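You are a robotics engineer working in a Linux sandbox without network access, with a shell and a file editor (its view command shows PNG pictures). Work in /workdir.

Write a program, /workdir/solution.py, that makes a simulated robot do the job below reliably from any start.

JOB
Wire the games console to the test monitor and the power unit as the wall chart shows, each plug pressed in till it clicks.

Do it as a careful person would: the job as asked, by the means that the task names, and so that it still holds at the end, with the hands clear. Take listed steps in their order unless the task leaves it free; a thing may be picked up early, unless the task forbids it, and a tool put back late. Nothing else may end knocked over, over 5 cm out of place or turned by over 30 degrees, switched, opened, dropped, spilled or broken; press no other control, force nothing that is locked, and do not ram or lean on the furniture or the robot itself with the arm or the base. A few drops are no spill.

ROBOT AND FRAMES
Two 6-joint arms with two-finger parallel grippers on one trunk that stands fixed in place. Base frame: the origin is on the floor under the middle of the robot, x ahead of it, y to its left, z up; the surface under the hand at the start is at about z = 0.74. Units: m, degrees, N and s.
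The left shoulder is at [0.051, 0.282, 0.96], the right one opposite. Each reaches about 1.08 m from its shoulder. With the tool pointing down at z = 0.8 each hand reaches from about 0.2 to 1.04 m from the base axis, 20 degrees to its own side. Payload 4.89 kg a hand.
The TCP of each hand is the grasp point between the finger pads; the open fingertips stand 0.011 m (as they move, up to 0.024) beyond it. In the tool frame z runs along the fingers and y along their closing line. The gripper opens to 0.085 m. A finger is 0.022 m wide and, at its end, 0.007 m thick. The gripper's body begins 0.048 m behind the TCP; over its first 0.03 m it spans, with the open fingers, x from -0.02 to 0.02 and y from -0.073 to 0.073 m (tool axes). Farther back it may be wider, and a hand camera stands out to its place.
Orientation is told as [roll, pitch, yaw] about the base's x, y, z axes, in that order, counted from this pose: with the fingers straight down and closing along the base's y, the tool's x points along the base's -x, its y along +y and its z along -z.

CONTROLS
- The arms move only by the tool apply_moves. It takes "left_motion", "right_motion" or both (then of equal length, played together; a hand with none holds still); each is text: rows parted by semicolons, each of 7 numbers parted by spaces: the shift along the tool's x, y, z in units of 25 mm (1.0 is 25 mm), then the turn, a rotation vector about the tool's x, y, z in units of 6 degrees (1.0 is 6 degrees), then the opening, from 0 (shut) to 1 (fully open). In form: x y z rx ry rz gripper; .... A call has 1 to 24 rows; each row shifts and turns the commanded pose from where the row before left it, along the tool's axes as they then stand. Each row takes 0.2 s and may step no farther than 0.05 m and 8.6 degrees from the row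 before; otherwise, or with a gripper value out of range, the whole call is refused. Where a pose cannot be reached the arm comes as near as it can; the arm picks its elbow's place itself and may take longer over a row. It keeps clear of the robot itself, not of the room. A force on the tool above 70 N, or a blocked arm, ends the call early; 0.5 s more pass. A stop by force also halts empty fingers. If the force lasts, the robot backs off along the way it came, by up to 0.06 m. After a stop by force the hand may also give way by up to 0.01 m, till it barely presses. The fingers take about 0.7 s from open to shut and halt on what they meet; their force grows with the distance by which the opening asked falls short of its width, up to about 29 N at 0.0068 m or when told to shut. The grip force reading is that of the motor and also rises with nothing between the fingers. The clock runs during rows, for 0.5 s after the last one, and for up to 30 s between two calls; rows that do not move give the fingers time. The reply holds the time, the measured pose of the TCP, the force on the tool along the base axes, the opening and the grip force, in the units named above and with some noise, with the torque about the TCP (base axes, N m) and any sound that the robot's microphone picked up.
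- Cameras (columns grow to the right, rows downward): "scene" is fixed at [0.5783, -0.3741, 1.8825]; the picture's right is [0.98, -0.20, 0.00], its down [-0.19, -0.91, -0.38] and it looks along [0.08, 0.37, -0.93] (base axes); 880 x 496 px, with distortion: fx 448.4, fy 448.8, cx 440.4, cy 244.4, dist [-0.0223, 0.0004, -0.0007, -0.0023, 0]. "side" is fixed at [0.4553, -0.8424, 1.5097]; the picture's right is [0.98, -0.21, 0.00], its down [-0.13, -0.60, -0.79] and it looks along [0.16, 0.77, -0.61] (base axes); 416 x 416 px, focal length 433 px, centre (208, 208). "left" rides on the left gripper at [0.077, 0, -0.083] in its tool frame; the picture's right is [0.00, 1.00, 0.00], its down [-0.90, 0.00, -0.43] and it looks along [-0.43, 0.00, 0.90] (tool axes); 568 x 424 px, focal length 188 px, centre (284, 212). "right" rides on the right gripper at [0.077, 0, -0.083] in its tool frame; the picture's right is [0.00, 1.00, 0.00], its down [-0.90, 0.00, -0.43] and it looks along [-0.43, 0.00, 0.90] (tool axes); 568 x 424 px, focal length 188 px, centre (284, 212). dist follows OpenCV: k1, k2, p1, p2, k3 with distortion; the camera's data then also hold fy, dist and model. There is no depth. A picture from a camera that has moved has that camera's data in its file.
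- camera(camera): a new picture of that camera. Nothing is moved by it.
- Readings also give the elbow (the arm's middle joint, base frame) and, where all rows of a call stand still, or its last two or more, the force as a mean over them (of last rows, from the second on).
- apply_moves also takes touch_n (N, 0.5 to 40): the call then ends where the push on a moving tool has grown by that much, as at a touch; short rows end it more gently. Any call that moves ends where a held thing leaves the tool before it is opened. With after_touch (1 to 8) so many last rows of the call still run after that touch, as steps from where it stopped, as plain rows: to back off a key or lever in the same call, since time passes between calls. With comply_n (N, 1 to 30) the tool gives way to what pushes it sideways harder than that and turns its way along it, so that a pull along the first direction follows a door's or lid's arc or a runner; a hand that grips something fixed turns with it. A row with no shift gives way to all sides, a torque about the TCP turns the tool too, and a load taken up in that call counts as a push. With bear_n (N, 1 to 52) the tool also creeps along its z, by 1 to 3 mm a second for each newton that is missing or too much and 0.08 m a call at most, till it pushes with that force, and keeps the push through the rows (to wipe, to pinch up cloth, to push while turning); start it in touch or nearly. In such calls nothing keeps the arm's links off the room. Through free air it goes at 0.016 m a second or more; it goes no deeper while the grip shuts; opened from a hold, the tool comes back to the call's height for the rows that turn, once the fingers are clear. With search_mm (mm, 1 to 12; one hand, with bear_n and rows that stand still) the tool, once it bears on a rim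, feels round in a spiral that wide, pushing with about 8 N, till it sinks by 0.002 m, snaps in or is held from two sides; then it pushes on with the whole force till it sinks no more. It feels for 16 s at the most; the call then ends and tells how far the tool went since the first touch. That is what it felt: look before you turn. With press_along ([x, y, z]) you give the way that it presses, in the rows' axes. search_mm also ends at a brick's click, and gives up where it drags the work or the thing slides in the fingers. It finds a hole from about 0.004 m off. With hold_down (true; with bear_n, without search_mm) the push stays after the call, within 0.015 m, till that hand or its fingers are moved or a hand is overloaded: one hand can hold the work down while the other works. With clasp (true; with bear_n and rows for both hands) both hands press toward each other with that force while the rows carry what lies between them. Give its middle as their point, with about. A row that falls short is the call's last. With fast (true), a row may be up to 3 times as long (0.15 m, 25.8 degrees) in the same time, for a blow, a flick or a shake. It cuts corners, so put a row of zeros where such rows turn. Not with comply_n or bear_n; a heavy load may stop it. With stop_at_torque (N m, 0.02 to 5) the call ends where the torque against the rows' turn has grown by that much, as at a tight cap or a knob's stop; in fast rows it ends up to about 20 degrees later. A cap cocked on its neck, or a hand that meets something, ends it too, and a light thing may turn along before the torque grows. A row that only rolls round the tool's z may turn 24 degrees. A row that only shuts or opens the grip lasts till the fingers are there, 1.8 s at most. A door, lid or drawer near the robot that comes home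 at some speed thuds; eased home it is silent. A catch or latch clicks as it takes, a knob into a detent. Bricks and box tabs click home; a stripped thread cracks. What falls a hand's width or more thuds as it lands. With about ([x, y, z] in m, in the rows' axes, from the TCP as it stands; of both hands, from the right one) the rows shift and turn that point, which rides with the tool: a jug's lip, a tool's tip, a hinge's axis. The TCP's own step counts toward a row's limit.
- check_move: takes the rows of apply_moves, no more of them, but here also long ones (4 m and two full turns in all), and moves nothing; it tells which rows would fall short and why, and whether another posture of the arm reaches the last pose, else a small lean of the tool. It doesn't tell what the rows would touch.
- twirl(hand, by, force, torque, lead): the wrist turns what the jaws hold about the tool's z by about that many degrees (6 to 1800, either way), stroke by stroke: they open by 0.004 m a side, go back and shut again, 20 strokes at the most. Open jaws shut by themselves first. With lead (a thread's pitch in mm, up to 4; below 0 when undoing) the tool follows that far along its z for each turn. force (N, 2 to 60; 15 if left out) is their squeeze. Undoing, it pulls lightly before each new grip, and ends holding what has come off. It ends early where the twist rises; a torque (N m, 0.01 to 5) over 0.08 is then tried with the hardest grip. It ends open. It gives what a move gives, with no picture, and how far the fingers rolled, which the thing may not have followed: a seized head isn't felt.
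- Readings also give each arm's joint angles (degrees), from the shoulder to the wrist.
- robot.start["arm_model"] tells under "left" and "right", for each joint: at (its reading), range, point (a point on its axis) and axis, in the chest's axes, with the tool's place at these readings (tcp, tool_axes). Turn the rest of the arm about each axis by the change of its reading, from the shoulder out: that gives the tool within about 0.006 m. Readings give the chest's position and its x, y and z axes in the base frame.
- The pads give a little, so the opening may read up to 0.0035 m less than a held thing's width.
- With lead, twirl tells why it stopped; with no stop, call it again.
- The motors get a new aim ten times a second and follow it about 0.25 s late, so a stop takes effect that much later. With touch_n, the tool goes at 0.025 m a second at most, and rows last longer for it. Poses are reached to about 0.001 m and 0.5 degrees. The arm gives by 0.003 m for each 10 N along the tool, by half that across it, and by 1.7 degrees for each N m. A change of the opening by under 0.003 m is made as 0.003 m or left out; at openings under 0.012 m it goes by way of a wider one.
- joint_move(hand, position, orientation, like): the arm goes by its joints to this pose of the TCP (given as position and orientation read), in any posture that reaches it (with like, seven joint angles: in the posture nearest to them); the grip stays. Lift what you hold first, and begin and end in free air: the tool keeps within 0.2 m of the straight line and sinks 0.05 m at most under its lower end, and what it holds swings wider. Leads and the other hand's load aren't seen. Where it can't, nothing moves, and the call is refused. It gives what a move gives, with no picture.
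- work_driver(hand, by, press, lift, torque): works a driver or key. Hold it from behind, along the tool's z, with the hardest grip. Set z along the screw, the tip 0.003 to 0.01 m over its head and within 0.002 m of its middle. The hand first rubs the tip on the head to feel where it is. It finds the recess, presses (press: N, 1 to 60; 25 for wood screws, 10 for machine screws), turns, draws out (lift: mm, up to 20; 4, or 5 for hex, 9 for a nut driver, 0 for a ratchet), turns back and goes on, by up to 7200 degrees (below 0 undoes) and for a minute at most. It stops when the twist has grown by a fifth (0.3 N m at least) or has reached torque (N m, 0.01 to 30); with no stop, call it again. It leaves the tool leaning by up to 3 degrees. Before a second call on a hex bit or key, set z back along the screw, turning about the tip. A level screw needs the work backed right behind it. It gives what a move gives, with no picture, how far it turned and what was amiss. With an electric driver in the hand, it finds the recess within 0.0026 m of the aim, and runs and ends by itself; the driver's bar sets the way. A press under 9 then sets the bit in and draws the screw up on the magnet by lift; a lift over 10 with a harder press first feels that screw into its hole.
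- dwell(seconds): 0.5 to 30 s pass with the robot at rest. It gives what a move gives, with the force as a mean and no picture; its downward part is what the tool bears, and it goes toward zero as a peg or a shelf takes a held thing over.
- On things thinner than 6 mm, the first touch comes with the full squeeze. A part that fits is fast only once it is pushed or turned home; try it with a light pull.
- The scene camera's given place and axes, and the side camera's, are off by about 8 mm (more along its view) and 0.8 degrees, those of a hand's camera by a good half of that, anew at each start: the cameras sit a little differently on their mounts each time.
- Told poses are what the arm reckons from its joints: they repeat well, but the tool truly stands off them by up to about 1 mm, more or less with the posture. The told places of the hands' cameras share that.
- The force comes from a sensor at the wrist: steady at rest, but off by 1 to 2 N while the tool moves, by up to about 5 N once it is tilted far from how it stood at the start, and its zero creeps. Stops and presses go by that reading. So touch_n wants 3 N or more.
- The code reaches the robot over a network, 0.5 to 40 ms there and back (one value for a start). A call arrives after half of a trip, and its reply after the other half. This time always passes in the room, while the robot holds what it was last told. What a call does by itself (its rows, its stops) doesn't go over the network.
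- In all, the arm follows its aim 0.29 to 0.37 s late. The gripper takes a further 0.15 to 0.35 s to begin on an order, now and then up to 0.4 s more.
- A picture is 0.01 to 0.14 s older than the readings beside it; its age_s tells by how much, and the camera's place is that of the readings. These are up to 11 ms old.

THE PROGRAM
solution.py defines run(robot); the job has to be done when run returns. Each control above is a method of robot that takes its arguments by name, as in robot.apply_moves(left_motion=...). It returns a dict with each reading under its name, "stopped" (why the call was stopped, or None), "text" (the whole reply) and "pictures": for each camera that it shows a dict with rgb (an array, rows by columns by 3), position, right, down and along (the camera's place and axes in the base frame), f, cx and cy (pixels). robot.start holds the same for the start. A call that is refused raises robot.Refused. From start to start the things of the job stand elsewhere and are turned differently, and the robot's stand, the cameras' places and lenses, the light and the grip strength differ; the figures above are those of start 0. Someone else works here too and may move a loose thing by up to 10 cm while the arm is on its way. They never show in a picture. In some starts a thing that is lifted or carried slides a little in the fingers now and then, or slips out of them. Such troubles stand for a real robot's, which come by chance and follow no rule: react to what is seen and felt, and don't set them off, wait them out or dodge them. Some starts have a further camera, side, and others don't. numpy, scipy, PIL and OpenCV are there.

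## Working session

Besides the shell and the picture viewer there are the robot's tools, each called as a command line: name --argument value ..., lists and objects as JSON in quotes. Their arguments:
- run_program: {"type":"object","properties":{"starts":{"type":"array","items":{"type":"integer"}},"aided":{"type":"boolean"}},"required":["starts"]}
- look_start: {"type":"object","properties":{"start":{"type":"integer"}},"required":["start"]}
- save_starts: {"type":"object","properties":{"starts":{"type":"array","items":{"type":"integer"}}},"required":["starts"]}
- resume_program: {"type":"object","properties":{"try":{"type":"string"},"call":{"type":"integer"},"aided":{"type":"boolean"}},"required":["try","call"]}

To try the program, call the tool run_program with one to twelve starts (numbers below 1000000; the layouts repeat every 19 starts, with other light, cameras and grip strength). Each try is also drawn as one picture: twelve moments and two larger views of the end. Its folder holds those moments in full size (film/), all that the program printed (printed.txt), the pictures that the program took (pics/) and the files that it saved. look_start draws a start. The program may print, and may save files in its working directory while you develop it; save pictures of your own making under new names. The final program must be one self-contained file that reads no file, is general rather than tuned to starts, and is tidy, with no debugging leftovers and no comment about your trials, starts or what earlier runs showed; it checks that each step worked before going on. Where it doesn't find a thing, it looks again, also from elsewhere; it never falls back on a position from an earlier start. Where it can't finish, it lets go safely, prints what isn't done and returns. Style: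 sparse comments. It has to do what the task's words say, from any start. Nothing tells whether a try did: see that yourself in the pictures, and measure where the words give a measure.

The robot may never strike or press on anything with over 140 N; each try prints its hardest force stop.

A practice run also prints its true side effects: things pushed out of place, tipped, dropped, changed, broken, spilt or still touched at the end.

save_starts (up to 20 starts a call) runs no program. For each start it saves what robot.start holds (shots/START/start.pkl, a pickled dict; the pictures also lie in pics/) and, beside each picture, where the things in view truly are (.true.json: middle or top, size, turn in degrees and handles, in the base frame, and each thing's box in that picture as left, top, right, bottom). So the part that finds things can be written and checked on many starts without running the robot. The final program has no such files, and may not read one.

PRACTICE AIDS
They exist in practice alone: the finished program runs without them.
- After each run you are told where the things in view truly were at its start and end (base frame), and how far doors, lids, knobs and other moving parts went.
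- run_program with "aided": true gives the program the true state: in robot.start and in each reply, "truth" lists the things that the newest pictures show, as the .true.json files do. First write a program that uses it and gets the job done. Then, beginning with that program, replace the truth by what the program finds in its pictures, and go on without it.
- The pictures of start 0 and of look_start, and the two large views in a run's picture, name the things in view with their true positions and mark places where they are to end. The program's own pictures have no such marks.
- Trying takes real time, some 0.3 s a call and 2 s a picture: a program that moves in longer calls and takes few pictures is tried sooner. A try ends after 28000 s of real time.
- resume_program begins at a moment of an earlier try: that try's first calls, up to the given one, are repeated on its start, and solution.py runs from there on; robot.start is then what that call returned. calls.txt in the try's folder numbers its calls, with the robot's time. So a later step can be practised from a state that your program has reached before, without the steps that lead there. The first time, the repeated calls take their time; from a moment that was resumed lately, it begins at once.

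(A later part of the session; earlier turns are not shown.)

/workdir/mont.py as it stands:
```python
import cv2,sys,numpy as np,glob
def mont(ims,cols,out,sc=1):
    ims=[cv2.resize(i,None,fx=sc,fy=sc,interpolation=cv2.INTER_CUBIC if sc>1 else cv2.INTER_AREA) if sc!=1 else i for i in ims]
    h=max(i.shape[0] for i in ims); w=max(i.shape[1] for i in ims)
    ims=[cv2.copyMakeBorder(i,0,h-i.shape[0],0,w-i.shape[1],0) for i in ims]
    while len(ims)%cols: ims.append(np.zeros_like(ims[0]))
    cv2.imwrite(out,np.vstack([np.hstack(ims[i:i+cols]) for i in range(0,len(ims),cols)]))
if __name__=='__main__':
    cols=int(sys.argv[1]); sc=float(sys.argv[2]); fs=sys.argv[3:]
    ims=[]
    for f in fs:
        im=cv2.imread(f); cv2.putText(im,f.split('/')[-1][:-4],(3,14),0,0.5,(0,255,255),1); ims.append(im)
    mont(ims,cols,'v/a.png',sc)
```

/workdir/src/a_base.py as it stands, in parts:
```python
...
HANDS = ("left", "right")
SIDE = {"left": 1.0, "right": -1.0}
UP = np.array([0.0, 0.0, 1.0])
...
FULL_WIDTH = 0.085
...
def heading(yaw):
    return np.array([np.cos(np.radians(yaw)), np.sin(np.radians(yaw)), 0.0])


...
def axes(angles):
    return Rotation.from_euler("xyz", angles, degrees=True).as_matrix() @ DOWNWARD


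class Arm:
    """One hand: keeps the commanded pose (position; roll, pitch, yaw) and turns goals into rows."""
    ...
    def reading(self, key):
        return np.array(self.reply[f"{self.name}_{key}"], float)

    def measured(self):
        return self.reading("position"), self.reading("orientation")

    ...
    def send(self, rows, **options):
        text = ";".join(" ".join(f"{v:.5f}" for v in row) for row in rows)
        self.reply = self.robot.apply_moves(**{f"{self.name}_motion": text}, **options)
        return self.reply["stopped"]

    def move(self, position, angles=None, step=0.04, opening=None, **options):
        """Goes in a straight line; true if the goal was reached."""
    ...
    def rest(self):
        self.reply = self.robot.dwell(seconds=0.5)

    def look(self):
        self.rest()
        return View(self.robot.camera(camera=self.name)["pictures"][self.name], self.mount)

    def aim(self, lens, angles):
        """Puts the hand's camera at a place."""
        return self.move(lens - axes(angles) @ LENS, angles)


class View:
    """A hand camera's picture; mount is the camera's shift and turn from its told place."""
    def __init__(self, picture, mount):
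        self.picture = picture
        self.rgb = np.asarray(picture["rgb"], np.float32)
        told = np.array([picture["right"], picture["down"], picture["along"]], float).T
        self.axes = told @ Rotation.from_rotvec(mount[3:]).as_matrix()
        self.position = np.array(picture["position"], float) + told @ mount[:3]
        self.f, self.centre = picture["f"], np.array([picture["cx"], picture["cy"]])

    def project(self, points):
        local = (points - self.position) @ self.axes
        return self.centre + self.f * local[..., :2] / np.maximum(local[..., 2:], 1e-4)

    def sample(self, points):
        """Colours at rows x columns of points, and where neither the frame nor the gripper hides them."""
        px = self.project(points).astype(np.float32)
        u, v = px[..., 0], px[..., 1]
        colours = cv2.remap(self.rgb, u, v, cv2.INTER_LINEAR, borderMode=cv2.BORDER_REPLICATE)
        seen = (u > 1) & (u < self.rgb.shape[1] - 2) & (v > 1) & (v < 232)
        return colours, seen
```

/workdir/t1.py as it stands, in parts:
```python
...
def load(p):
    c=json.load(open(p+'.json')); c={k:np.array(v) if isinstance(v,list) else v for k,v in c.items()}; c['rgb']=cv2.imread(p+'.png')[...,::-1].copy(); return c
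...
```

run_program --starts '[0,1,8,17]'

```text
start 0: the program ran to its end; ended at 6 s after 6 calls; force stops 0; side effects: none; picture: runs/004_start0/film.png
truly, at the start (base frame, m): yellow phono lead middle [0.664, 0.064, 0.743]; yellow phono plug middle [0.64, 0.323, 0.746], turned -175.0 degrees; yellow phono plug middle [0.688, -0.196, 0.746], turned -175.0 degrees; white phono lead middle [0.6, -0.061, 0.743]; white phono plug middle [0.629, 0.197, 0.746], turned 176.0 degrees; white phono plug middle [0.55, -0.315, 0.746], turned 168.0 degrees; red phono lead middle [0.517, -0.018, 0.743]; red phono plug middle [0.565, 0.237, 0.746], turned 166.0 degrees; red phono plug middle [0.477, -0.276, 0.746], turned 170.0 degrees; grey supply lead middle [0.659, -0.13, 0.743]; grey supply plug middle [0.639, 0.131, 0.746], turned -174.0 degrees; grey supply plug middle [0.678, -0.391, 0.746], turned -176.0 degrees; grey supply lead middle [0.595, -0.138, 0.743]; grey supply plug middle [0.569, 0.12, 0.746], turned 179.0 degrees; grey supply plug middle [0.635, -0.396, 0.746], turned -180.0 degrees; games console middle [0.872, 0.216, 0.802], turned -84.0 degrees
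truly, at the end (base frame, m): yellow phono lead middle [0.664, 0.064, 0.743]; yellow phono plug middle [0.64, 0.323, 0.746], turned -175.0 degrees; yellow phono plug middle [0.688, -0.196, 0.746], turned -175.0 degrees; white phono lead middle [0.6, -0.061, 0.743]; white phono plug middle [0.629, 0.197, 0.746], turned 176.0 degrees; white phono plug middle [0.55, -0.315, 0.746], turned 168.0 degrees; red phono lead middle [0.517, -0.018, 0.743]; red phono plug middle [0.565, 0.237, 0.746], turned 166.0 degrees; red phono plug middle [0.477, -0.276, 0.746], turned 170.0 degrees; grey supply lead middle [0.659, -0.13, 0.743]; grey supply plug middle [0.639, 0.131, 0.746], turned -174.0 degrees; grey supply plug middle [0.678, -0.391, 0.746], turned -176.0 degrees; grey supply lead middle [0.595, -0.138, 0.743]; grey supply plug middle [0.569, 0.12, 0.746], turned 179.0 degrees; grey supply plug middle [0.635, -0.396, 0.746], turned -180.0 degrees; games console middle [0.872, 0.216, 0.802], turned -84.0 degrees
[0.5328 0.13   0.9898] (array([0.5327, 0.1303, 0.9899]), array([  0. , -42.2,   0.2]))
(array([0.5329, 0.1302, 0.9896]), array([  0. , -42.1,   0.2]))
[ 0.5328 -0.27    0.9898] (array([ 0.5332, -0.2694,  0.9902]), array([  0. , -41.9,   0.3]))
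(array([ 0.5329, -0.2699,  0.99  ]), array([ -0.1, -41.9,   0.3]))

start 1: the program ran to its end; ended at 6 s after 6 calls; force stops 0; side effects: none; picture: runs/004_start1/film.png
truly, at the start (base frame, m): yellow phono lead middle [0.71, 0.119, 0.743]; yellow phono plug middle [0.719, 0.379, 0.746], turned 178.0 degrees; yellow phono plug middle [0.7, -0.142, 0.746], turned 178.0 degrees; white phono lead middle [0.663, -0.022, 0.743]; white phono plug middle [0.629, 0.23, 0.746], turned 177.0 degrees; white phono plug middle [0.717, -0.273, 0.746], turned -170.0 degrees; red phono lead middle [0.577, 0.009, 0.743]; red phono plug middle [0.525, 0.264, 0.746], turned -168.0 degrees; red phono plug middle [0.633, -0.245, 0.746], turned -167.0 degrees; grey supply lead middle [0.657, -0.087, 0.743]; grey supply plug middle [0.619, 0.165, 0.746], turned 177.0 degrees; grey supply plug middle [0.699, -0.342, 0.746], turned -174.0 degrees; grey supply lead middle [0.641, -0.048, 0.743]; grey supply plug middle [0.681, 0.211, 0.746], turned 173.0 degrees; grey supply plug middle [0.603, -0.307, 0.746], turned 173.0 degrees; power unit middle [0.856, -0.227, 0.773], turned -91.0 degrees
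truly, at the end (base frame, m): yellow phono lead middle [0.71, 0.119, 0.743]; yellow phono plug middle [0.719, 0.379, 0.746], turned 178.0 degrees; yellow phono plug middle [0.7, -0.142, 0.746], turned 178.0 degrees; white phono lead middle [0.663, -0.022, 0.743]; white phono plug middle [0.629, 0.23, 0.746], turned 177.0 degrees; white phono plug middle [0.717, -0.273, 0.746], turned -170.0 degrees; red phono lead middle [0.577, 0.009, 0.743]; red phono plug middle [0.525, 0.264, 0.746], turned -168.0 degrees; red phono plug middle [0.633, -0.245, 0.746], turned -167.0 degrees; grey supply lead middle [0.657, -0.087, 0.743]; grey supply plug middle [0.619, 0.165, 0.746], turned 177.0 degrees; grey supply plug middle [0.699, -0.342, 0.746], turned -174.0 degrees; grey supply lead middle [0.641, -0.048, 0.743]; grey supply plug middle [0.681, 0.211, 0.746], turned 173.0 degrees; grey supply plug middle [0.603, -0.307, 0.746], turned 173.0 degrees; power unit middle [0.856, -0.227, 0.773], turned -91.0 degrees
[0.5328 0.13   0.9898] (array([0.5323, 0.1301, 0.9901]), array([ -0.1, -42.2,   0.1]))
(array([0.5324, 0.1301, 0.9903]), array([  0. , -42.1,   0. ]))
[ 0.5328 -0.27    0.9898] (array([ 0.532 , -0.2707,  0.9898]), array([  0. , -42.2,   0.3]))
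(array([ 0.5326, -0.2702,  0.9899]), array([ -0.1, -42.1,   0.3]))

start 8: the program ran to its end; ended at 6 s after 6 calls; force stops 0; side effects: none; picture: runs/004_start8/film.png
truly, at the start (base frame, m): yellow phono lead middle [0.835, -0.022, 0.743]; yellow phono plug middle [0.801, 0.237, 0.746], turned -173.0 degrees; yellow phono plug middle [0.885, -0.278, 0.746], turned -168.0 degrees; white phono lead middle [0.797, -0.077, 0.743]; white phono plug middle [0.774, 0.183, 0.746], turned -175.0 degrees; white phono plug middle [0.822, -0.336, 0.746], turned -175.0 degrees; red phono lead middle [0.592, -0.022, 0.743]; red phono plug middle [0.594, 0.239, 0.746], turned -180.0 degrees; red phono plug middle [0.594, -0.282, 0.746], turned -180.0 degrees; grey supply lead middle [0.866, -0.085, 0.743]; grey supply plug middle [0.876, 0.176, 0.746], turned 178.0 degrees; grey supply plug middle [0.859, -0.347, 0.746], turned 180.0 degrees; grey supply lead middle [0.667, -0.191, 0.743]; grey supply plug middle [0.629, 0.068, 0.746], turned -171.0 degrees; grey supply plug middle [0.707, -0.449, 0.746], turned -171.0 degrees
truly, at the end (base frame, m): yellow phono lead middle [0.835, -0.022, 0.743]; yellow phono plug middle [0.801, 0.237, 0.746], turned -173.0 degrees; yellow phono plug middle [0.885, -0.278, 0.746], turned -168.0 degrees; white phono lead middle [0.797, -0.077, 0.743]; white phono plug middle [0.774, 0.183, 0.746], turned -175.0 degrees; white phono plug middle [0.822, -0.336, 0.746], turned -175.0 degrees; red phono lead middle [0.592, -0.022, 0.743]; red phono plug middle [0.594, 0.239, 0.746], turned -180.0 degrees; red phono plug middle [0.594, -0.282, 0.746], turned -180.0 degrees; grey supply lead middle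 [0.866, -0.085, 0.743]; grey supply plug middle [0.876, 0.176, 0.746], turned 178.0 degrees; grey supply plug middle [0.859, -0.347, 0.746], turned 180.0 degrees; grey supply lead middle [0.667, -0.191, 0.743]; grey supply plug middle [0.629, 0.068, 0.746], turned -171.0 degrees; grey supply plug middle [0.707, -0.449, 0.746], turned -171.0 degrees
[0.5328 0.13   0.9898] (array([0.5328, 0.1304, 0.9902]), array([ -0.4, -42.1,   0.2]))
(array([0.533 , 0.1303, 0.9898]), array([ -0.3, -42. ,   0.1]))
[ 0.5328 -0.27    0.9898] (array([ 0.5332, -0.2703,  0.9894]), array([ -0.4, -41.9,   0.1]))
(array([ 0.5327, -0.2703,  0.9897]), array([ -0.4, -41.8,   0.1]))

start 17: the program ran to its end; ended at 6 s after 6 calls; force stops 0; side effects: none; picture: runs/004_start17/film.png
truly, at the start (base frame, m): yellow phono lead middle [0.633, 0.031, 0.743]; yellow phono plug middle [0.624, 0.291, 0.746], turned -173.0 degrees; yellow phono plug middle [0.643, -0.229, 0.746], turned -173.0 degrees; white phono lead middle [0.57, -0.08, 0.743]; white phono plug middle [0.577, 0.18, 0.746], turned 179.0 degrees; white phono plug middle [0.564, -0.341, 0.746], turned 179.0 degrees; red phono lead middle [0.458, -0.053, 0.743]; red phono plug middle [0.475, 0.207, 0.746], turned 177.0 degrees; red phono plug middle [0.444, -0.313, 0.746], turned 177.0 degrees; grey supply lead middle [0.638, -0.022, 0.743]; grey supply plug middle [0.593, 0.235, 0.746], turned -169.0 degrees; grey supply plug middle [0.703, -0.275, 0.746], turned -166.0 degrees; grey supply lead middle [0.577, -0.126, 0.743]; grey supply plug middle [0.513, 0.127, 0.746], turned -165.0 degrees; grey supply plug middle [0.645, -0.378, 0.746], turned -165.0 degrees; games console middle [0.809, 0.148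, 0.802], turned -87.0 degrees
truly, at the end (base frame, m): yellow phono lead middle [0.633, 0.031, 0.743]; yellow phono plug middle [0.624, 0.291, 0.746], turned -173.0 degrees; yellow phono plug middle [0.643, -0.229, 0.746], turned -173.0 degrees; white phono lead middle [0.57, -0.08, 0.743]; white phono plug middle [0.577, 0.18, 0.746], turned 179.0 degrees; white phono plug middle [0.564, -0.341, 0.746], turned 179.0 degrees; red phono lead middle [0.458, -0.053, 0.743]; red phono plug middle [0.475, 0.207, 0.746], turned 177.0 degrees; red phono plug middle [0.444, -0.313, 0.746], turned 177.0 degrees; grey supply lead middle [0.638, -0.022, 0.743]; grey supply plug middle [0.593, 0.235, 0.746], turned -169.0 degrees; grey supply plug middle [0.703, -0.275, 0.746], turned -166.0 degrees; grey supply lead middle [0.577, -0.126, 0.743]; grey supply plug middle [0.513, 0.127, 0.746], turned -165.0 degrees; grey supply plug middle [0.645, -0.378, 0.746], turned -165.0 degrees; games console middle [0.809, 0.148, 0.802], turned -87.0 degrees
[0.5328 0.13   0.9898] (array([0.5326, 0.13  , 0.9896]), array([  0. , -42.2,  -0.1]))
(array([0.533 , 0.1299, 0.9895]), array([  0. , -42.2,  -0.2]))
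[ 0.5328 -0.27    0.9898] (array([ 0.5323, -0.2707,  0.9898]), array([  0.1, -42. ,   0. ]))
(array([ 0.5328, -0.2707,  0.99  ]), array([  0., -42.,   0.]))
```

```bash
cd /workdir; ls runs; python3 mont.py 2 1 $(ls runs/00[4-7]*/pics/*.png | grep -v 000_)
```

```text
002_start0
003_start0
004_start0
004_start1
004_start17
004_start8
```

View /workdir/v/a.png

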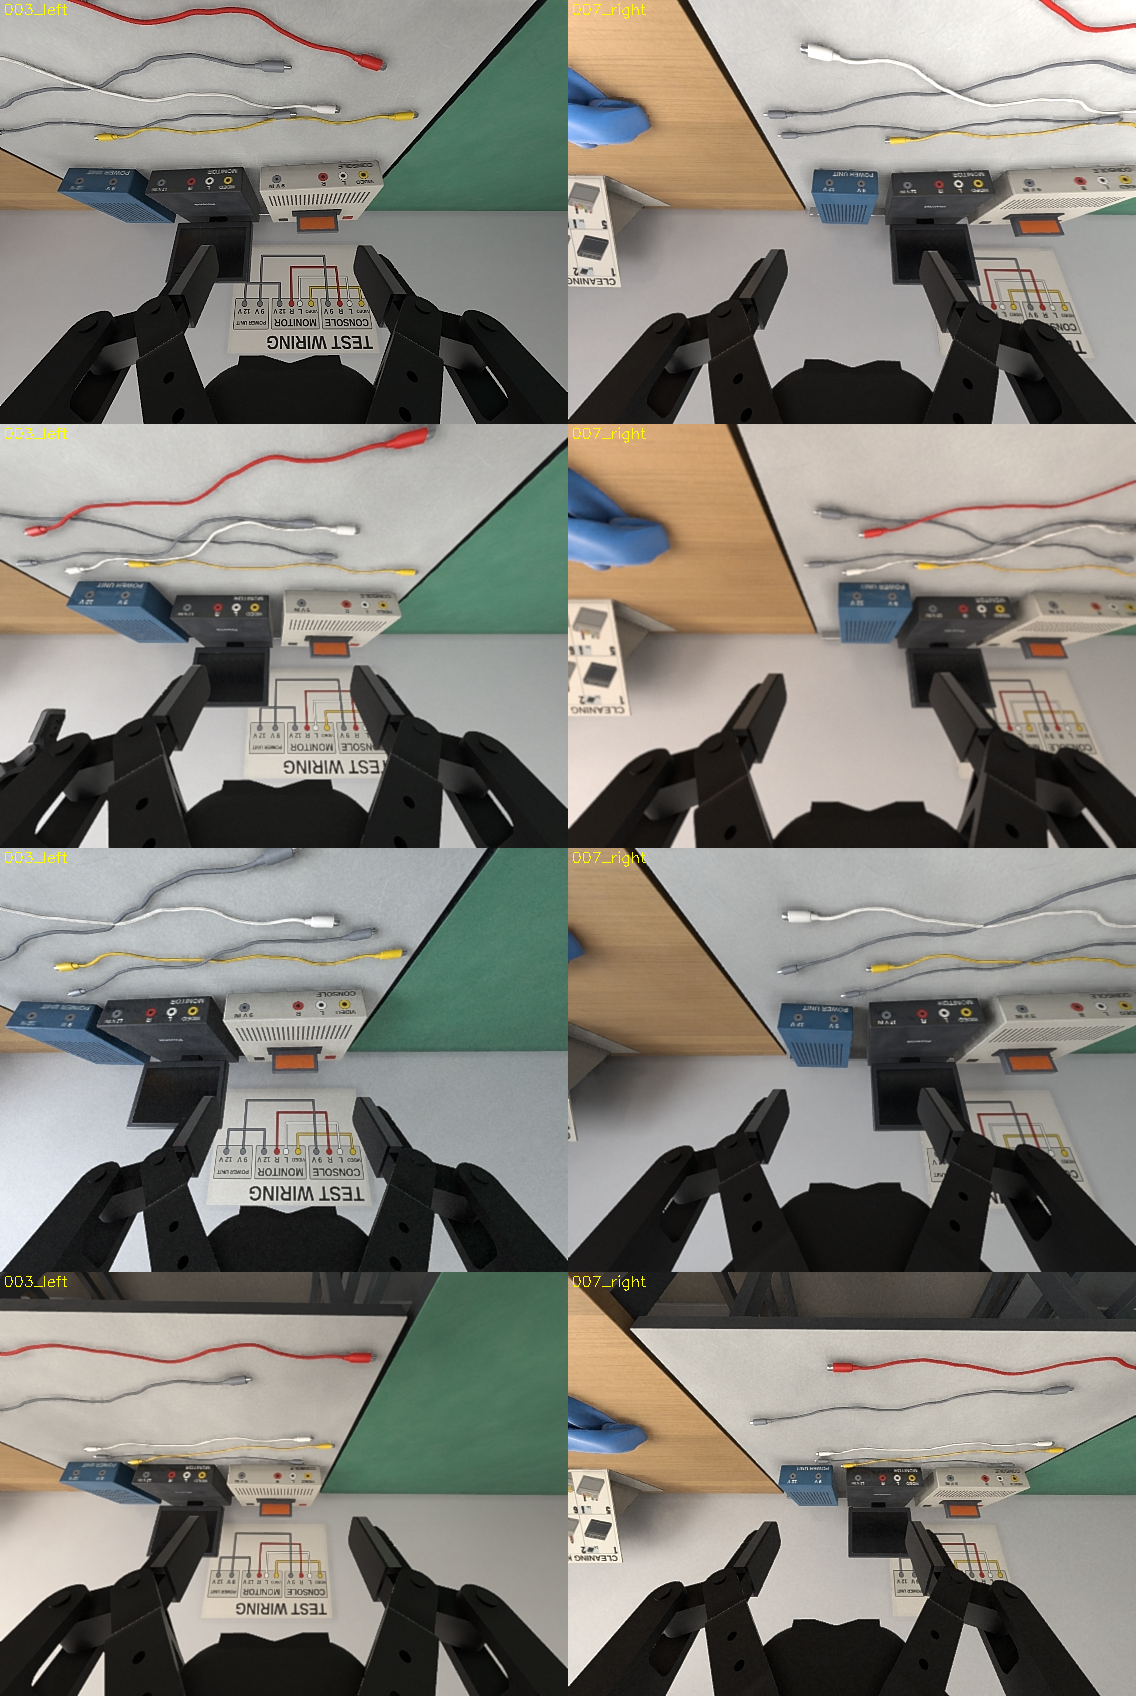

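```bash
cd /workdir; cat > src/b_units.py <<'EOF'


TABLE = 0.74
SOCKET_HEIGHT = 0.038
RINGS = {"yellow": (200, 165, 30), "white": (205, 205, 200), "red": (170, 40, 38), "grey": (115, 118, 125)}
HOLE_RADIUS = {"yellow": 0.0045, "white": 0.0045, "red": 0.0045, "grey": 0.003}
RING_RADIUS = 0.01
# Per unit: width, panel colour, and the sockets (label, colour, place from the middle to the right).
UNITS = {
    "console": (0.26, (170, 166, 155), [("VIDEO", "yellow", -0.0935), ("L", "white", -0.0515),
                                        ("R", "red", -0.009), ("9 V", "grey", 0.093)]),
    "monitor": (0.22, (52, 53, 55), [("VIDEO", "yellow", -0.072), ("L", "white", -0.029),
                                     ("R", "red", 0.014), ("12 V", "grey", 0.082)]),
    "power unit": (0.15, (40, 80, 115), [("9 V", "grey", -0.036), ("12 V", "grey", 0.036)]),
}


def normalised(rows):
    rows = rows - rows.mean(-1, keepdims=True)
    return rows / np.sqrt((rows ** 2).sum(-1, keepdims=True) + 25.0 * rows.shape[-1])


def socket_pattern():
    """Sample places round a socket's middle (across, up) and their kinds: hole, ring, panel."""
    def circle(radius, degrees):
        return [(radius * np.cos(a), radius * np.sin(a)) for a in np.radians(degrees)]
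    hole, ring = circle(0.001, range(0, 360, 120)), circle(0.007, range(0, 360, 45))
    panel = circle(0.015, (-30, 0, 25, 155, 180, 210)) + circle(0.022, (-15, 10, 170, 195))
    return np.array(hole + ring + panel), np.repeat([0, 1, 2], [len(hole), len(ring), len(panel)])


def search_units(view, height, low, high, cell=0.002):
    """Best (score, front middle, yaw) of each unit between two corners, by its row of sockets."""
    xs, ys = np.arange(low[0], high[0], cell), np.arange(low[1], high[1], cell)
    grid = np.stack([*np.meshgrid(xs, ys, indexing="ij"), np.full((len(xs), len(ys)), height)], -1)
    places, kinds = socket_pattern()
    samples = [view.sample(grid + (0, -across, up)) for across, up in places]
    seen = np.all([s[1] for s in samples], 0)
    colours = normalised(np.concatenate([s[0] for s in samples], -1))
    found = {}
    for name, (_, panel, sockets) in UNITS.items():
        maps = {}
        for colour in {s[1] for s in sockets}:
            model = np.array([(25, 25, 25), RINGS[colour], panel], np.float32)[kinds]
            maps[colour] = ndimage.maximum_filter(colours @ normalised(model.ravel()) * seen, (3, 1))
        best = (-1.0, None, None)
        for yaw in np.arange(-30, 31, 2.0):
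            total = sum(ndimage.shift(maps[colour], np.round(-place * heading(yaw - 90)[:2] / cell), order=0)
                        for _, colour, place in sockets) / len(sockets)
            peak = np.unravel_index(np.argmax(total), total.shape)
            if total[peak] > best[0]:
                best = (float(total[peak]), grid[peak].copy(), yaw)
        found[name] = best
    return found


def find_socket(view, guess, yaw, panel, colour, reach=0.008, cell=0.0004):
    """The pixel of a socket's middle near a guess, or None."""
    half, slack = int(0.0125 / cell), int(reach / cell)
    steps = np.arange(-half - slack, half + slack + 1) * cell
    across = heading(yaw - 90)
    patch, seen = view.sample(guess + steps[None, :, None] * across - steps[:, None, None] * UP)
    inner = steps[slack:-slack]
    radius = np.hypot(inner[:, None], inner[None, :])
    kinds = (radius > HOLE_RADIUS[colour]).astype(int) + (radius > RING_RADIUS)
    model = np.array([(25, 25, 25), RINGS[colour], panel], np.float32)[kinds]
    pixel = np.linalg.norm(guess - view.position) / view.f
    model = cv2.GaussianBlur(model, (0, 0), 0.7 * pixel / cell)
    mask = np.repeat((radius < 0.0125)[..., None], 3, -1).astype(np.float32)
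    score = np.nan_to_num(cv2.matchTemplate(patch, model, cv2.TM_CCOEFF_NORMED, mask=mask), posinf=0)
    row, column = np.unravel_index(np.argmax(score), score.shape)
    if score[row, column] < 0.75 or min(row, column) < 1 or max(row, column) >= 2 * slack:
        return None
    if not seen[row:row + len(inner), column:column + len(inner)].all():
        return None
    down, right = row - slack + vertex(score[row - 1:row + 2, column]), column - slack + vertex(score[row, column - 1:column + 2])
    return view.project(guess + right * cell * across - down * cell * UP)


def vertex(three):
    return 0.5 * (three[0] - three[2]) / min(three[0] - 2 * three[1] + three[2], -1e-9)
EOF
cat > dev.py <<'EOF'
import json,cv2,glob,numpy as np,os,sys,time
from mont import mont
for f in sorted(glob.glob('/workdir/src/[a-z]_*.py')): exec(compile(open(f).read(),f,'exec'))
def pic(p):
    p=p[:-4] if p.endswith('.png') else p
    c=json.load(open(p+'.json')); c['rgb']=cv2.imread(p+'.png')[...,::-1].copy(); return c
def view(p,m=None): return View(pic(p),np.zeros(6) if m is None else np.array(m))
EOF
cat > t3.py <<'EOF'
from dev import *
for f in sorted(glob.glob('runs/004*/pics/00[37]*.png')):
    t=time.time(); r=search_units(view(f),TABLE+SOCKET_HEIGHT,(0.55,-0.75),(1.1,0.55))
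    print(f[9:],{k:(round(v[0],2),*v[1][:2].round(3).tolist(),float(v[2])) for k,v in r.items()},round(time.time()-t,1))
EOF
python3 t3.py
```

```text
start0/pics/003_left.png {'console': (0.95, 0.762, 0.204, 6.0), 'monitor': (0.93, 0.78, -0.064, 4.0), 'power unit': (0.94, 0.778, -0.286, -4.0)} 0.8
start0/pics/007_right.png {'console': (0.91, 0.77, 0.218, 6.0), 'monitor': (0.94, 0.784, -0.062, 4.0), 'power unit': (0.96, 0.782, -0.286, -6.0)} 0.7
start1/pics/003_left.png {'console': (0.93, 0.772, 0.258, -4.0), 'monitor': (0.91, 0.786, -0.006, -2.0), 'power unit': (0.93, 0.738, -0.226, -4.0)} 0.7
start1/pics/007_right.png {'console': (0.66, 0.776, 0.264, -4.0), 'monitor': (0.84, 0.788, -0.004, 0.0), 'power unit': (0.86, 0.74, -0.224, -4.0)} 0.7
start17/pics/003_left.png {'console': (0.94, 0.698, 0.144, 2.0), 'monitor': (0.93, 0.716, -0.114, 4.0), 'power unit': (0.94, 0.73, -0.334, -6.0)} 0.7
start17/pics/007_right.png {'console': (0.76, 0.7, 0.132, 0.0), 'monitor': (0.93, 0.718, -0.122, 2.0), 'power unit': (0.94, 0.732, -0.342, -6.0)} 0.7
start8/pics/003_left.png {'console': (0.93, 0.892, 0.1, 0.0), 'monitor': (0.89, 0.89, -0.172, -2.0), 'power unit': (0.9, 0.876, -0.4, 0.0)} 0.7
start8/pics/007_right.png {'console': (0.94, 0.902, 0.094, -2.0), 'monitor': (0.92, 0.902, -0.174, -2.0), 'power unit': (0.95, 0.89, -0.402, 0.0)} 0.7
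```

```bash
cd /workdir; python3 - <<'EOF'
s=open('src/b_units.py').read()
s=s.replace('''def search_units(view, height, low, high, cell=0.002):''','''def search_units(view, names, height, low, high, cell=0.002):''')
s=s.replace('''    for name, (_, panel, sockets) in UNITS.items():
        maps''','''    for name in names:
        _, panel, sockets = UNITS[name]
        maps''')
s+='''

class Unit:
    """A box on the bench: the middle of its front at socket height, and the way its plugs go in."""

    def __init__(self, name, front, yaw):
        self.name, self.front, self.yaw = name, np.array(front, float), float(yaw)
        self.width, self.panel, sockets = UNITS[name]
        self.sockets = {label: (colour, place) for label, colour, place in sockets}

    def socket(self, label):
        return self.front + self.sockets[label][1] * heading(self.yaw - 90)

    def sightings(self, view, labels=None):
        found = {label: find_socket(view, self.socket(label), self.yaw, self.panel, self.sockets[label][0])
                 for label in labels or self.sockets}
        return {label: pixel for label, pixel in found.items() if pixel is not None}

    def sought(self, view, reach):
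        """This unit as found afresh within reach of its known place, or None."""
        corner = np.array([reach + 0.05, reach + self.width / 2, 0])
        score, front, yaw = search_units(view, [self.name], self.front[2], self.front - corner, self.front + corner)[self.name]
        return Unit(self.name, front, yaw) if score > 0.7 else None


def adjust(units, sightings):
    """Fits a camera's mount and the units' poses to sightings (picture, unit's name, label, pixel)."""
    names = sorted({s[1] for s in sightings})

    def unpack(values):
        return {name: Unit(name, [*pose[:2], values[6]], pose[2] * 100) for name, pose in zip(names, values[7:].reshape(-1, 3))}

    def residuals(values):
        fitted = unpack(values)
        views = {id(p): View(p, values[:6]) for p in {id(s[0]): s[0] for s in sightings}.values()}
        errors = [views[id(p)].project(fitted[name].socket(label)) - pixel for p, name, label, pixel in sightings]
        return np.concatenate([*errors, values[:3] / 0.02, values[3:6] / 0.04])

    start = np.concatenate([np.zeros(6), [units[names[0]].front[2]],
                            *[[*units[name].front[:2], units[name].yaw / 100] for name in names]])
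    fit = optimize.least_squares(residuals, start, loss="soft_l1", f_scale=0.4, x_scale=0.01)
    return fit.x[:6], unpack(fit.x), float(np.median(np.abs(fit.fun[:-6])))
'''
open('src/b_units.py','w').write(s)
s=open('src/a_base.py').read()
s=s.replace("self.rgb = np.asarray(picture[\"rgb\"], np.float32)","self.rgb = picture[\"rgb\"]")
s=s.replace("colours = cv2.remap(self.rgb, u, v, cv2.INTER_LINEAR, borderMode=cv2.BORDER_REPLICATE)","colours = cv2.remap(self.rgb.astype(np.float32), u, v, cv2.INTER_LINEAR, borderMode=cv2.BORDER_REPLICATE)")
open('src/a_base.py','w').write(s)
EOF
cat > src/run_collect2.py <<'EOF'

import pickle
def park(a): a.move([0.45,-0.07+SIDE[a.name]*0.55,1.0],[0,0,0],opening=FULL_WIDTH)
def run(robot):
    arms={h:Arm(robot,h) for h in HANDS}
    best={}
    for a in arms.values(): a.aim(np.array([0.42,-0.07+SIDE[a.name]*0.2,1.0]),[0,-42,0])
    for a in arms.values():
        for k,v in search_units(a.look(),UNITS,TABLE+SOCKET_HEIGHT,(0.55,-0.75),(1.1,0.55)).items():
            if k not in best or v[0]>best[k][0]: best[k]=v
    units={k:Unit(k,v[1],v[2]) for k,v in best.items()}
    out={}
    log={'truth':{},'pics':[]}
    def tr(r):
        for t in r.get('truth',[]):
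            if 'plug' not in t['name'] and 'lead' not in t['name']: log['truth'].setdefault(t['name'],[]).append((t['centre'],t['yaw']))
    for h,other,names in (('left','right',('console','monitor')),('right','left',('monitor','power unit'))):
        a=arms[h]; park(arms[other])
        T=np.mean([units[n].front for n in names],0)
        S=[]
        for back,up,ang in ((0.26,0.15,(0,-45,0)),(0.25,0.15,(15,-35,38)),(0.14,0.19,(0,-10,0)),(0.25,0.15,(-15,-35,-38)),(0.22,0.13,(0,-65,0))):
            a.aim(T-back*heading(ang[2])+up*UP,ang)
            v=a.look()
            for n in units:
                u=units[n].sought(v,0.02)
                if u: S+=[(v.picture,n,l,p) for l,p in u.sightings(v).items()]
        a.mount,fit,res=adjust(units,S)
        units.update(fit)
        log[h]=(a.mount,{n:(u.front,u.yaw) for n,u in fit.items()},[({k:(v if k!='rgb' else None) for k,v in s[0].items()},*s[1:]) for s in S],res)
    # top views
    a=arms['right']
    mid=units['monitor'].front
    log['top']=[]
    for h,other in (('right','left'),('left','right')):
        a=arms[h]; park(arms[other])
        for dy,z,pitch in ((0.23,0.98,10),(0.23,0.90,10)):
            a.aim(np.array([mid[0]-0.17,mid[1]+SIDE[h]*dy,z]),[0,pitch,0]); a.rest()
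            r=robot.camera(camera=h); tr(r); log['top'].append((h,r['pictures'][h],r.get('truth')))
    log['push']={}
    for n,h,other in (('console','left','right'),('monitor','left','right'),('power unit','right','left')):
        a=arms[h]; park(arms[other]); u=units[n]; d=heading(u.yaw)
        a.aim(u.front-0.2*d+0.12*UP,[0,-42,u.yaw]); a.rest(); r=robot.camera(camera=h); tr(r); log['pics'].append(r['pictures'][h])
        p=u.front+0.02*UP
        a.move(p-0.04*d+0.04*UP,[0,-15,u.yaw],opening=0); a.move(p-0.035*d)
        a.move(p+0.01*d,step=0.004,touch_n=4); p0=a.position.copy()
        a.move(p+0.06*heading(0),step=0.004,touch_n=25); p1=a.position.copy(); f=a.reading('ft_force')
        log['push'][n]=(p0,p1,f,a.reply['stopped'])
        a.move(p1-0.03*d+0.02*UP); a.opening=FULL_WIDTH
        a.aim(u.front-0.2*d+0.12*UP,[0,-42,0]); a.rest(); r=robot.camera(camera=h); tr(r); log['pics'].append(r['pictures'][h])
    pickle.dump(log,open('log.pkl','wb'))
EOF
cat src/a_base.py src/b_units.py src/run_collect2.py > solution.py
```

```text
(no output)
```

run_program --starts '[1]' --aided true

```text
start 1: the program ran to its end; ended at 110 s after 88 calls; force stops 0; side effects: none; picture: runs/005_start1/film.png
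truly, at the start (base frame, m): yellow phono lead middle [0.71, 0.119, 0.743]; yellow phono plug middle [0.719, 0.379, 0.746], turned 178.0 degrees; yellow phono plug middle [0.7, -0.142, 0.746], turned 178.0 degrees; white phono lead middle [0.663, -0.022, 0.743]; white phono plug middle [0.629, 0.23, 0.746], turned 177.0 degrees; white phono plug middle [0.717, -0.273, 0.746], turned -170.0 degrees; red phono lead middle [0.577, 0.009, 0.743]; red phono plug middle [0.525, 0.264, 0.746], turned -168.0 degrees; red phono plug middle [0.633, -0.245, 0.746], turned -167.0 degrees; grey supply lead middle [0.657, -0.087, 0.743]; grey supply plug middle [0.619, 0.165, 0.746], turned 177.0 degrees; grey supply plug middle [0.699, -0.342, 0.746], turned -174.0 degrees; grey supply lead middle [0.641, -0.048, 0.743]; grey supply plug middle [0.681, 0.211, 0.746], turned 173.0 degrees; grey supply plug middle [0.603, -0.307, 0.746], turned 173.0 degrees; power unit middle [0.856, -0.227, 0.773], turned -91.0 degrees
truly, at the end (base frame, m): yellow phono lead middle [0.71, 0.119, 0.743]; yellow phono plug middle [0.719, 0.379, 0.746], turned 178.0 degrees; yellow phono plug middle [0.7, -0.142, 0.746], turned 178.0 degrees; white phono lead middle [0.663, -0.022, 0.743]; white phono plug middle [0.629, 0.23, 0.746], turned 177.0 degrees; white phono plug middle [0.717, -0.273, 0.746], turned -170.0 degrees; red phono lead middle [0.577, 0.009, 0.743]; red phono plug middle [0.525, 0.264, 0.746], turned -168.0 degrees; red phono plug middle [0.633, -0.245, 0.746], turned -167.0 degrees; grey supply lead middle [0.657, -0.087, 0.743]; grey supply plug middle [0.619, 0.165, 0.746], turned 177.0 degrees; grey supply plug middle [0.699, -0.342, 0.746], turned -174.0 degrees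; grey supply lead middle [0.641, -0.048, 0.743]; grey supply plug middle [0.681, 0.211, 0.746], turned 173.0 degrees; power unit middle [0.867, -0.227, 0.773], turned -91.0 degrees; test monitor middle [0.906, -0.011, 0.864], turned -90.0 degrees
```

```bash
cd /workdir; ls runs/005_start1; cat > t4.py <<'EOF'
from dev import *
import pickle
np.set_printoptions(precision=4,suppress=True,linewidth=200)
for d in sys.argv[1:]:
    log=pickle.load(open(d+'/log.pkl','rb'))
    for h in HANDS:
        m,f,S,res=log[h]; print(h,(m[:3]*1000).round(1),np.degrees(m[3:]).round(2),len(S),round(res,2),{n:(*v[0].round(4).tolist(),round(v[1],1)) for n,v in f.items()})
    print({n:(v[0],v[-1]) for n,v in log['truth'].items()})
    print({n:((v[1]-v[0]).round(3),v[2],bool(v[3])) for n,v in log['push'].items()})
EOF
python3 t4.py runs/005_start1;  python3 mont.py 4 0.7 $(ls runs/005_start1/pics/*.png | grep -v 000_ | tail -n +3| head -16)
```

```text
calls.txt
film
film.png
log.pkl
pics
printed.txt
solution.py
left [5.2 4.8 5.2] [0.16 0.52 0.05] 27 0.13 {'console': (0.7856, 0.2707, 0.7764, -2.5), 'monitor': (0.7999, 0.0, 0.7764, 0.1)}
right [-3.8  1.1  8.9] [-0.34  0.45 -0.06] 20 0.12 {'console': (0.7848, 0.2653, 0.7776, -3.0), 'monitor': (0.7991, -0.0035, 0.7776, 0.2), 'power unit': (0.7514, -0.2251, 0.7776, -0.6)}
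{'power unit': (([0.856, -0.227, 0.773], -91.0), ([0.867, -0.227, 0.773], -91.0)), 'games console': (([0.89, 0.26, 0.802], -93.0), ([0.904, 0.259, 0.802], -91.0)), 'test monitor': (([0.905, -0.01, 0.864], -90.0), ([0.906, -0.011, 0.864], -90.0))}
{'console': (array([0.012, 0.   , 0.   ]), array([-0.1,  0. ,  0.2]), True), 'monitor': (array([ 0.002, -0.   ,  0.   ]), array([-1.6, -0.3,  0.4]), True), 'power unit': (array([ 0.007,  0.001, -0.   ]), array([ 0.3,  0.9, -0.3]), True)}
```

View /workdir/v/a.png

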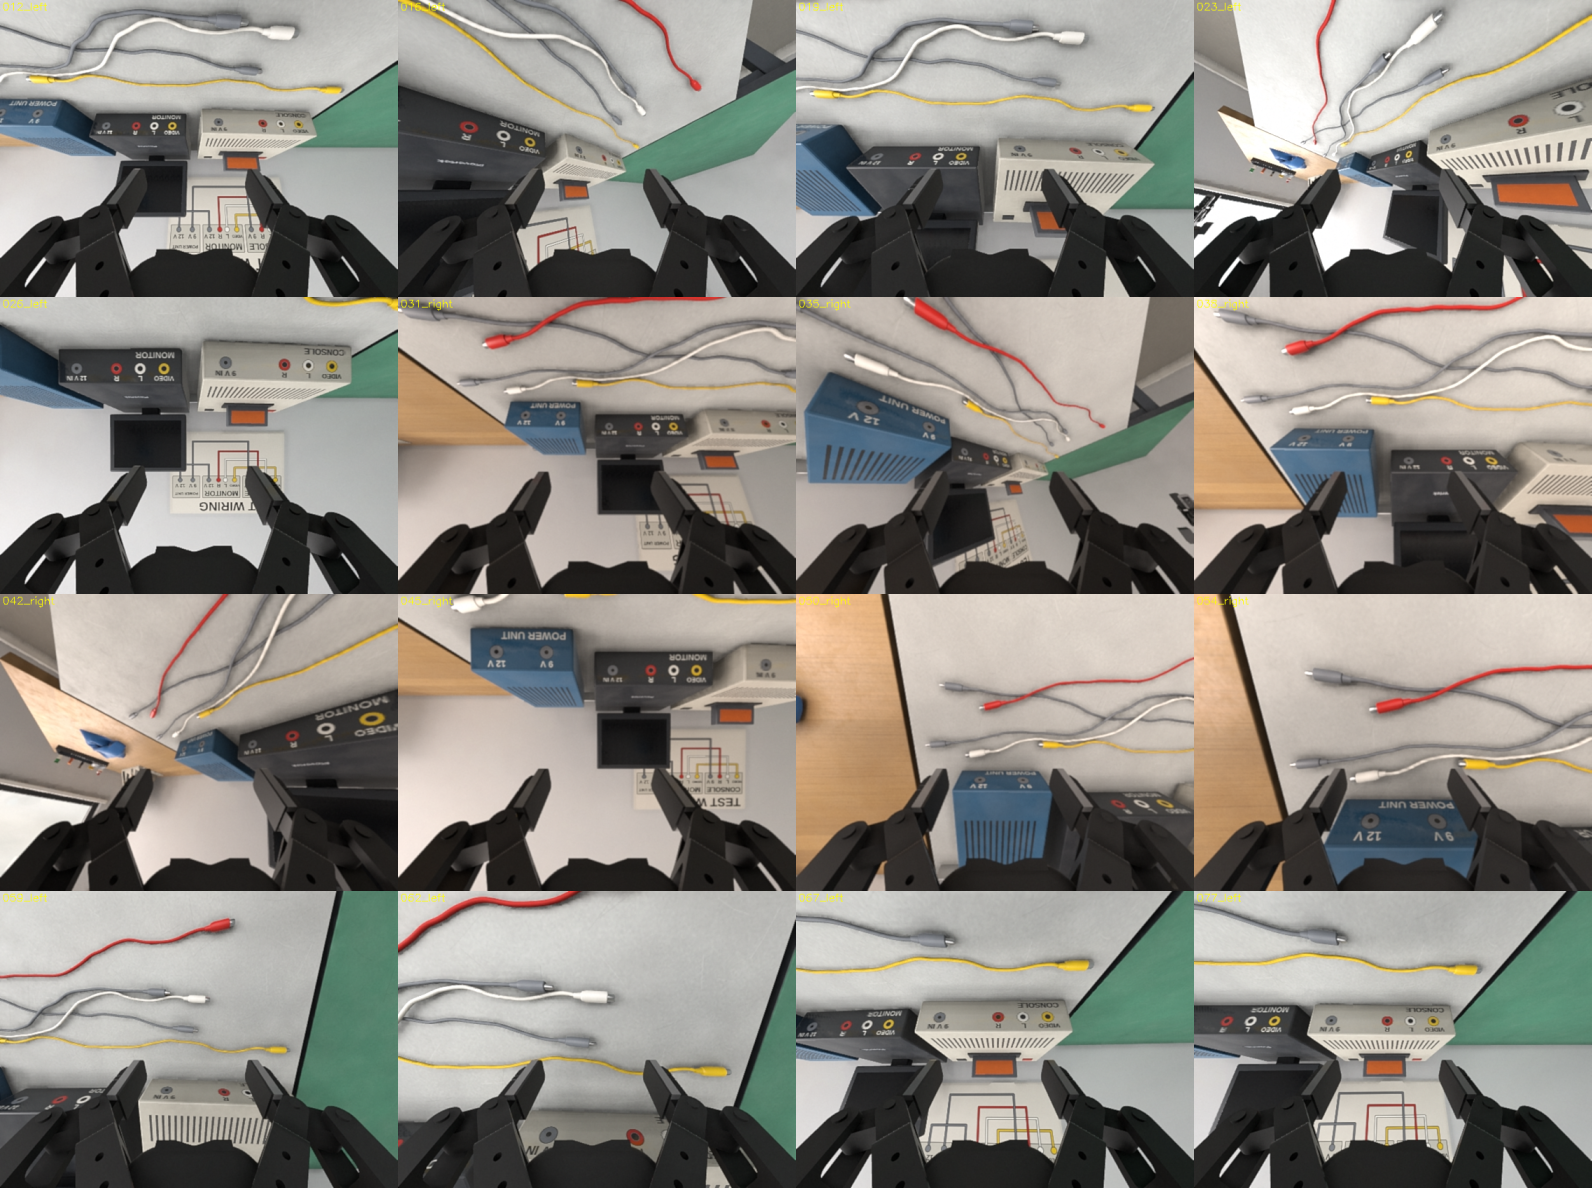

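```bash
cd /workdir; tail -3 runs/005_start1/calls.txt; cat > src/run_x.py <<'EOF'

def park(a): a.move([0.45,-0.07+SIDE[a.name]*0.55,1.0],[0,0,0],opening=FULL_WIDTH)
def run(robot):
    arms={h:Arm(robot,h) for h in HANDS}
    for n,p in (('power',[0.762,-0.225,0.797]),('monitor',[0.80,-0.01,0.797])):
        a=arms['right']; p=np.array(p); d=heading(0)
        a.move(p-0.06*d+0.04*UP,[0,-15,0],opening=0); a.move(p-0.025*d)
        out=[]
        for i in range(22):
            a.send([[*(axes(a.angles).T@d*0.004/0.025),0,0,0,0]])
            f=a.reading('ft_force'); out.append((round(float(a.reading('position')[0]),4),float(f[0]),float(f[2])))
            if f[0]<-45 or a.reply['stopped']: break
        print(n,out)
        a.position=a.measured()[0]; a.move(a.position-0.03*d)
EOF
cat src/a_base.py src/b_units.py src/run_x.py > solution.py
```

```text
86 108.5 s apply_moves
87 109.5 s dwell
88 109.5 s camera
```

resume_program --try "005_start1" --call 87

```text
start 1: the program ran to its end; ended at 138 s after 29 calls; force stops 0; side effects: none; picture: runs/006_start1/film.png
truly, at the start (base frame, m): yellow phono lead middle [0.71, 0.119, 0.743]; yellow phono plug middle [0.719, 0.379, 0.746], turned 178.0 degrees; yellow phono plug middle [0.7, -0.142, 0.746], turned 178.0 degrees; white phono lead middle [0.663, -0.022, 0.743]; white phono plug middle [0.629, 0.23, 0.746], turned 177.0 degrees; white phono plug middle [0.717, -0.273, 0.746], turned -170.0 degrees; red phono lead middle [0.577, 0.009, 0.743]; red phono plug middle [0.525, 0.264, 0.746], turned -168.0 degrees; red phono plug middle [0.633, -0.245, 0.746], turned -167.0 degrees; grey supply lead middle [0.657, -0.087, 0.743]; grey supply plug middle [0.619, 0.165, 0.746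], turned 177.0 degrees; grey supply plug middle [0.699, -0.342, 0.746], turned -174.0 degrees; grey supply lead middle [0.641, -0.048, 0.743]; grey supply plug middle [0.681, 0.211, 0.746], turned 173.0 degrees; grey supply plug middle [0.603, -0.307, 0.746], turned 173.0 degrees; power unit middle [0.856, -0.227, 0.773], turned -91.0 degrees
truly, at the end (base frame, m): yellow phono lead middle [0.71, 0.119, 0.743]; yellow phono plug middle [0.719, 0.379, 0.746], turned 178.0 degrees; yellow phono plug middle [0.7, -0.142, 0.746], turned 178.0 degrees; white phono lead middle [0.663, -0.022, 0.743]; white phono plug middle [0.629, 0.23, 0.746], turned 177.0 degrees; white phono plug middle [0.717, -0.273, 0.746], turned -170.0 degrees; red phono lead middle [0.577, 0.009, 0.743]; red phono plug middle [0.525, 0.264, 0.746], turned -168.0 degrees; red phono plug middle [0.633, -0.245, 0.746], turned -167.0 degrees; grey supply lead middle [0.657, -0.087, 0.743]; grey supply plug middle [0.619, 0.165, 0.746], turned 177.0 degrees; grey supply plug middle [0.699, -0.342, 0.746], turned -174.0 degrees; grey supply lead middle [0.641, -0.048, 0.743]; grey supply plug middle [0.681, 0.211, 0.746], turned 173.0 degrees; grey supply plug middle [0.603, -0.307, 0.746], turned 173.0 degrees; test monitor middle [0.906, -0.011, 0.864], turned -90.0 degrees
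power [(0.7413, 0.1, -0.3), (0.7449, -0.2, -0.4), (0.7451, -12.6, 2.1), (0.748, -16.4, 2.6), (0.7522, -16.2, 3.3), (0.7569, -15.6, 3.7), (0.7598, -17.9, 5.1), (0.7652, -13.5, 3.3), (0.7688, -15.0, 4.4), (0.7722, -18.8, 5.9), (0.777, -15.8, 4.2), (0.7796, -18.3, 4.9), (0.7846, -17.8, 5.1), (0.7848, -29.3, 6.6), (0.7851, -41.2, 8.9), (0.7853, -53.8, 10.6)]
monitor [(0.7781, 0.1, -0.9), (0.7823, -0.2, -0.1), (0.7842, -6.9, 1.1), (0.7844, -18.9, 4.7), (0.7846, -30.3, 6.5), (0.7849, -43.2, 8.6), (0.7852, -54.5, 10.8)]
```

```bash
cd /workdir; cat > t5.py <<'EOF'
from dev import *
import pickle
np.set_printoptions(precision=2,suppress=True,linewidth=200)
log=pickle.load(open(sys.argv[1]+'/log.pkl','rb'))
for h in HANDS:
    m,f,S,res=log[h]
    keys=sorted({(s[1],s[2]) for s in S})
    U={n:Unit(n,*v) for n,v in f.items()}
    x0=np.concatenate([m,*[U[n].socket(l) for n,l in keys]])
    def r(x):
        P=dict(zip(keys,x[6:].reshape(-1,3)))
        return np.concatenate([*[View(p,x[:6]).project(P[n,l])-px for p,n,l,px in S],x[:3]/0.05,x[3:6]/0.1])
    print(h,'constrained');print(r(x0)[:-6].reshape(-1,2).T)
    fit=optimize.least_squares(r,x0,x_scale=0.01)
    C=np.linalg.inv(fit.jac.T@fit.jac)*0.15**2
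    print(fit.x[:3]*1000,np.degrees(fit.x[3:6]),'sd',np.sqrt(np.diag(C))[:3]*1000,np.degrees(np.sqrt(np.diag(C))[3:6]),'rms',fit.fun.std())
    for k,p in zip(keys,fit.x[6:].reshape(-1,3)): print(k,p*1000,sum(1 for s in S if (s[1],s[2])==k))
EOF
python3 t5.py runs/005_start1
```

```text
left constrained
[[ 0.03  0.38  0.43 -0.17  0.18 -0.26 -0.77  0.45  0.08 -0.05 -0.48 -0.46  0.07  0.32 -0.13  0.64  0.17 -0.34  1.39 -0.43  0.07  0.35 -0.38  0.21 -0.36 -1.09  0.49]
 [ 0.01  0.02 -0.01  0.12  0.11  0.05  0.01 -0.04  0.47  0.29 -0.05 -0.07 -0.03 -0.09 -0.   -0.04 -0.09 -0.13 -0.3  -0.02  0.04  0.08  0.13  0.05  0.02 -0.11 -0.22]]
[1.74 4.31 5.84] [-0.23  0.49 -0.06] sd [1.07 0.33 0.21] [0.12 0.08 0.03] rms 0.05382816914604661
('console', '9 V') [781.59 174.09 778.04] 3
('console', 'L') [787.5  316.55 778.24] 3
('console', 'R') [785.96 274.42 778.09] 3
('console', 'VIDEO') [789.3  358.7  778.27] 3
('monitor', '12 V') [800.76 -85.6  778.57] 3
('monitor', 'L') [799.52  26.53 778.77] 4
('monitor', 'R') [799.68 -15.33 778.89] 4
('monitor', 'VIDEO') [799.29  68.52 778.75] 4
right constrained
[[-0.08  0.23 -0.13  0.43 -0.13 -0.75  0.38 -0.11 -0.3  -0.09 -0.    0.2   0.13  0.08  0.3  -0.32 -1.06  0.49  0.04 -0.03]
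 [ 0.22 -0.06 -0.07 -0.   -0.04 -0.04 -0.07  0.04  0.21  0.1  -0.01 -0.1  -0.12 -0.02  0.13  0.07 -0.02 -0.18 -0.13  0.14]]
[-3.33 -0.43  8.88] [-0.6   0.29 -0.3 ] sd [1.02 0.88 0.27] [0.15 0.12 0.13] rms 0.0635692248767942
('console', '9 V') [951.   359.6  680.52] 1
('console', 'L') [1052.69  740.4   629.86] 1
('console', 'R') [832.84 341.59 749.66] 1
('monitor', '12 V') [808.53 -85.87 772.68] 2
('monitor', 'L') [803.39  27.12 774.57] 2
('monitor', 'R') [804.04 -15.26 774.52] 2
('monitor', 'VIDEO') [802.64  69.38 774.67] 2
('power unit', '12 V') [ 750.93 -261.47  777.55] 4
('power unit', '9 V') [ 751.54 -189.49  777.63] 5/workdir/t5.py:16: RuntimeWarning: invalid value encountered in sqrt
  print(fit.x[:3]*1000,np.degrees(fit.x[3:6]),'sd',np.sqrt(np.diag(C))[:3]*1000,np.degrees(np.sqrt(np.diag(C))[3:6]),'rms',fit.fun.std())
```

```bash
cd /workdir; python3 - <<'EOF'
s=open('src/b_units.py').read()
s=s.replace('-0.0935)','-0.093)').replace('-0.0515)','-0.051)').replace('"grey", 0.093)','"grey", 0.0918)')
s=s.replace('-0.072)','-0.078)').replace('-0.029)','-0.036)').replace('0.014)','0.006)').replace('0.082)','0.076)')
open('src/b_units.py','w').write(s)
s=open('src/run_collect2.py').read()
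s=s.replace("((0.26,0.15,(0,-45,0)),(0.25,0.15,(15,-35,38)),(0.14,0.19,(0,-10,0)),(0.25,0.15,(-15,-35,-38)),(0.22,0.13,(0,-65,0)))",
"((0.30,0.15,0,(0,-50,0)),(0.20,0.15,-0.03,(0,-25,50)),(0.13,0.15,0,(0,-22,0)),(0.20,0.15,0.03,(0,-25,-50)))")
s=s.replace("for back,up,ang in","for back,up,dy,ang in").replace("a.aim(T-back*heading(ang[2])+up*UP,ang)","a.aim(T+(-back,dy,up),ang)")
i=s.index("    log['push']={}"); j=s.index("    pickle.dump")
s=s[:i]+'''    log['push']={}
    a=arms['left']
    for n in units:
        u=units[n]
        if n=='power unit': park(a); a=arms['right']
        a.aim(u.front-0.2*heading(0)+0.12*UP,[0,-42,0]); a.rest(); r=robot.camera(camera=a.name); tr(r); log['pics'].append(r['pictures'][a.name])
    u=units['power unit']
    a.aim(u.front+(-0.03,-0.1,0.3),[0,-15,0]); log['rail']=a.look().picture
'''+s[j:]
s=s.replace("for dy,z,pitch in ((0.23,0.98,10),(0.23,0.90,10)):","for dy,z,pitch in ((0.2,0.96,10),):")
open('src/run_collect2.py','w').write(s)
EOF
cat src/a_base.py src/b_units.py src/run_collect2.py > solution.py
```

```text
(no output)
```

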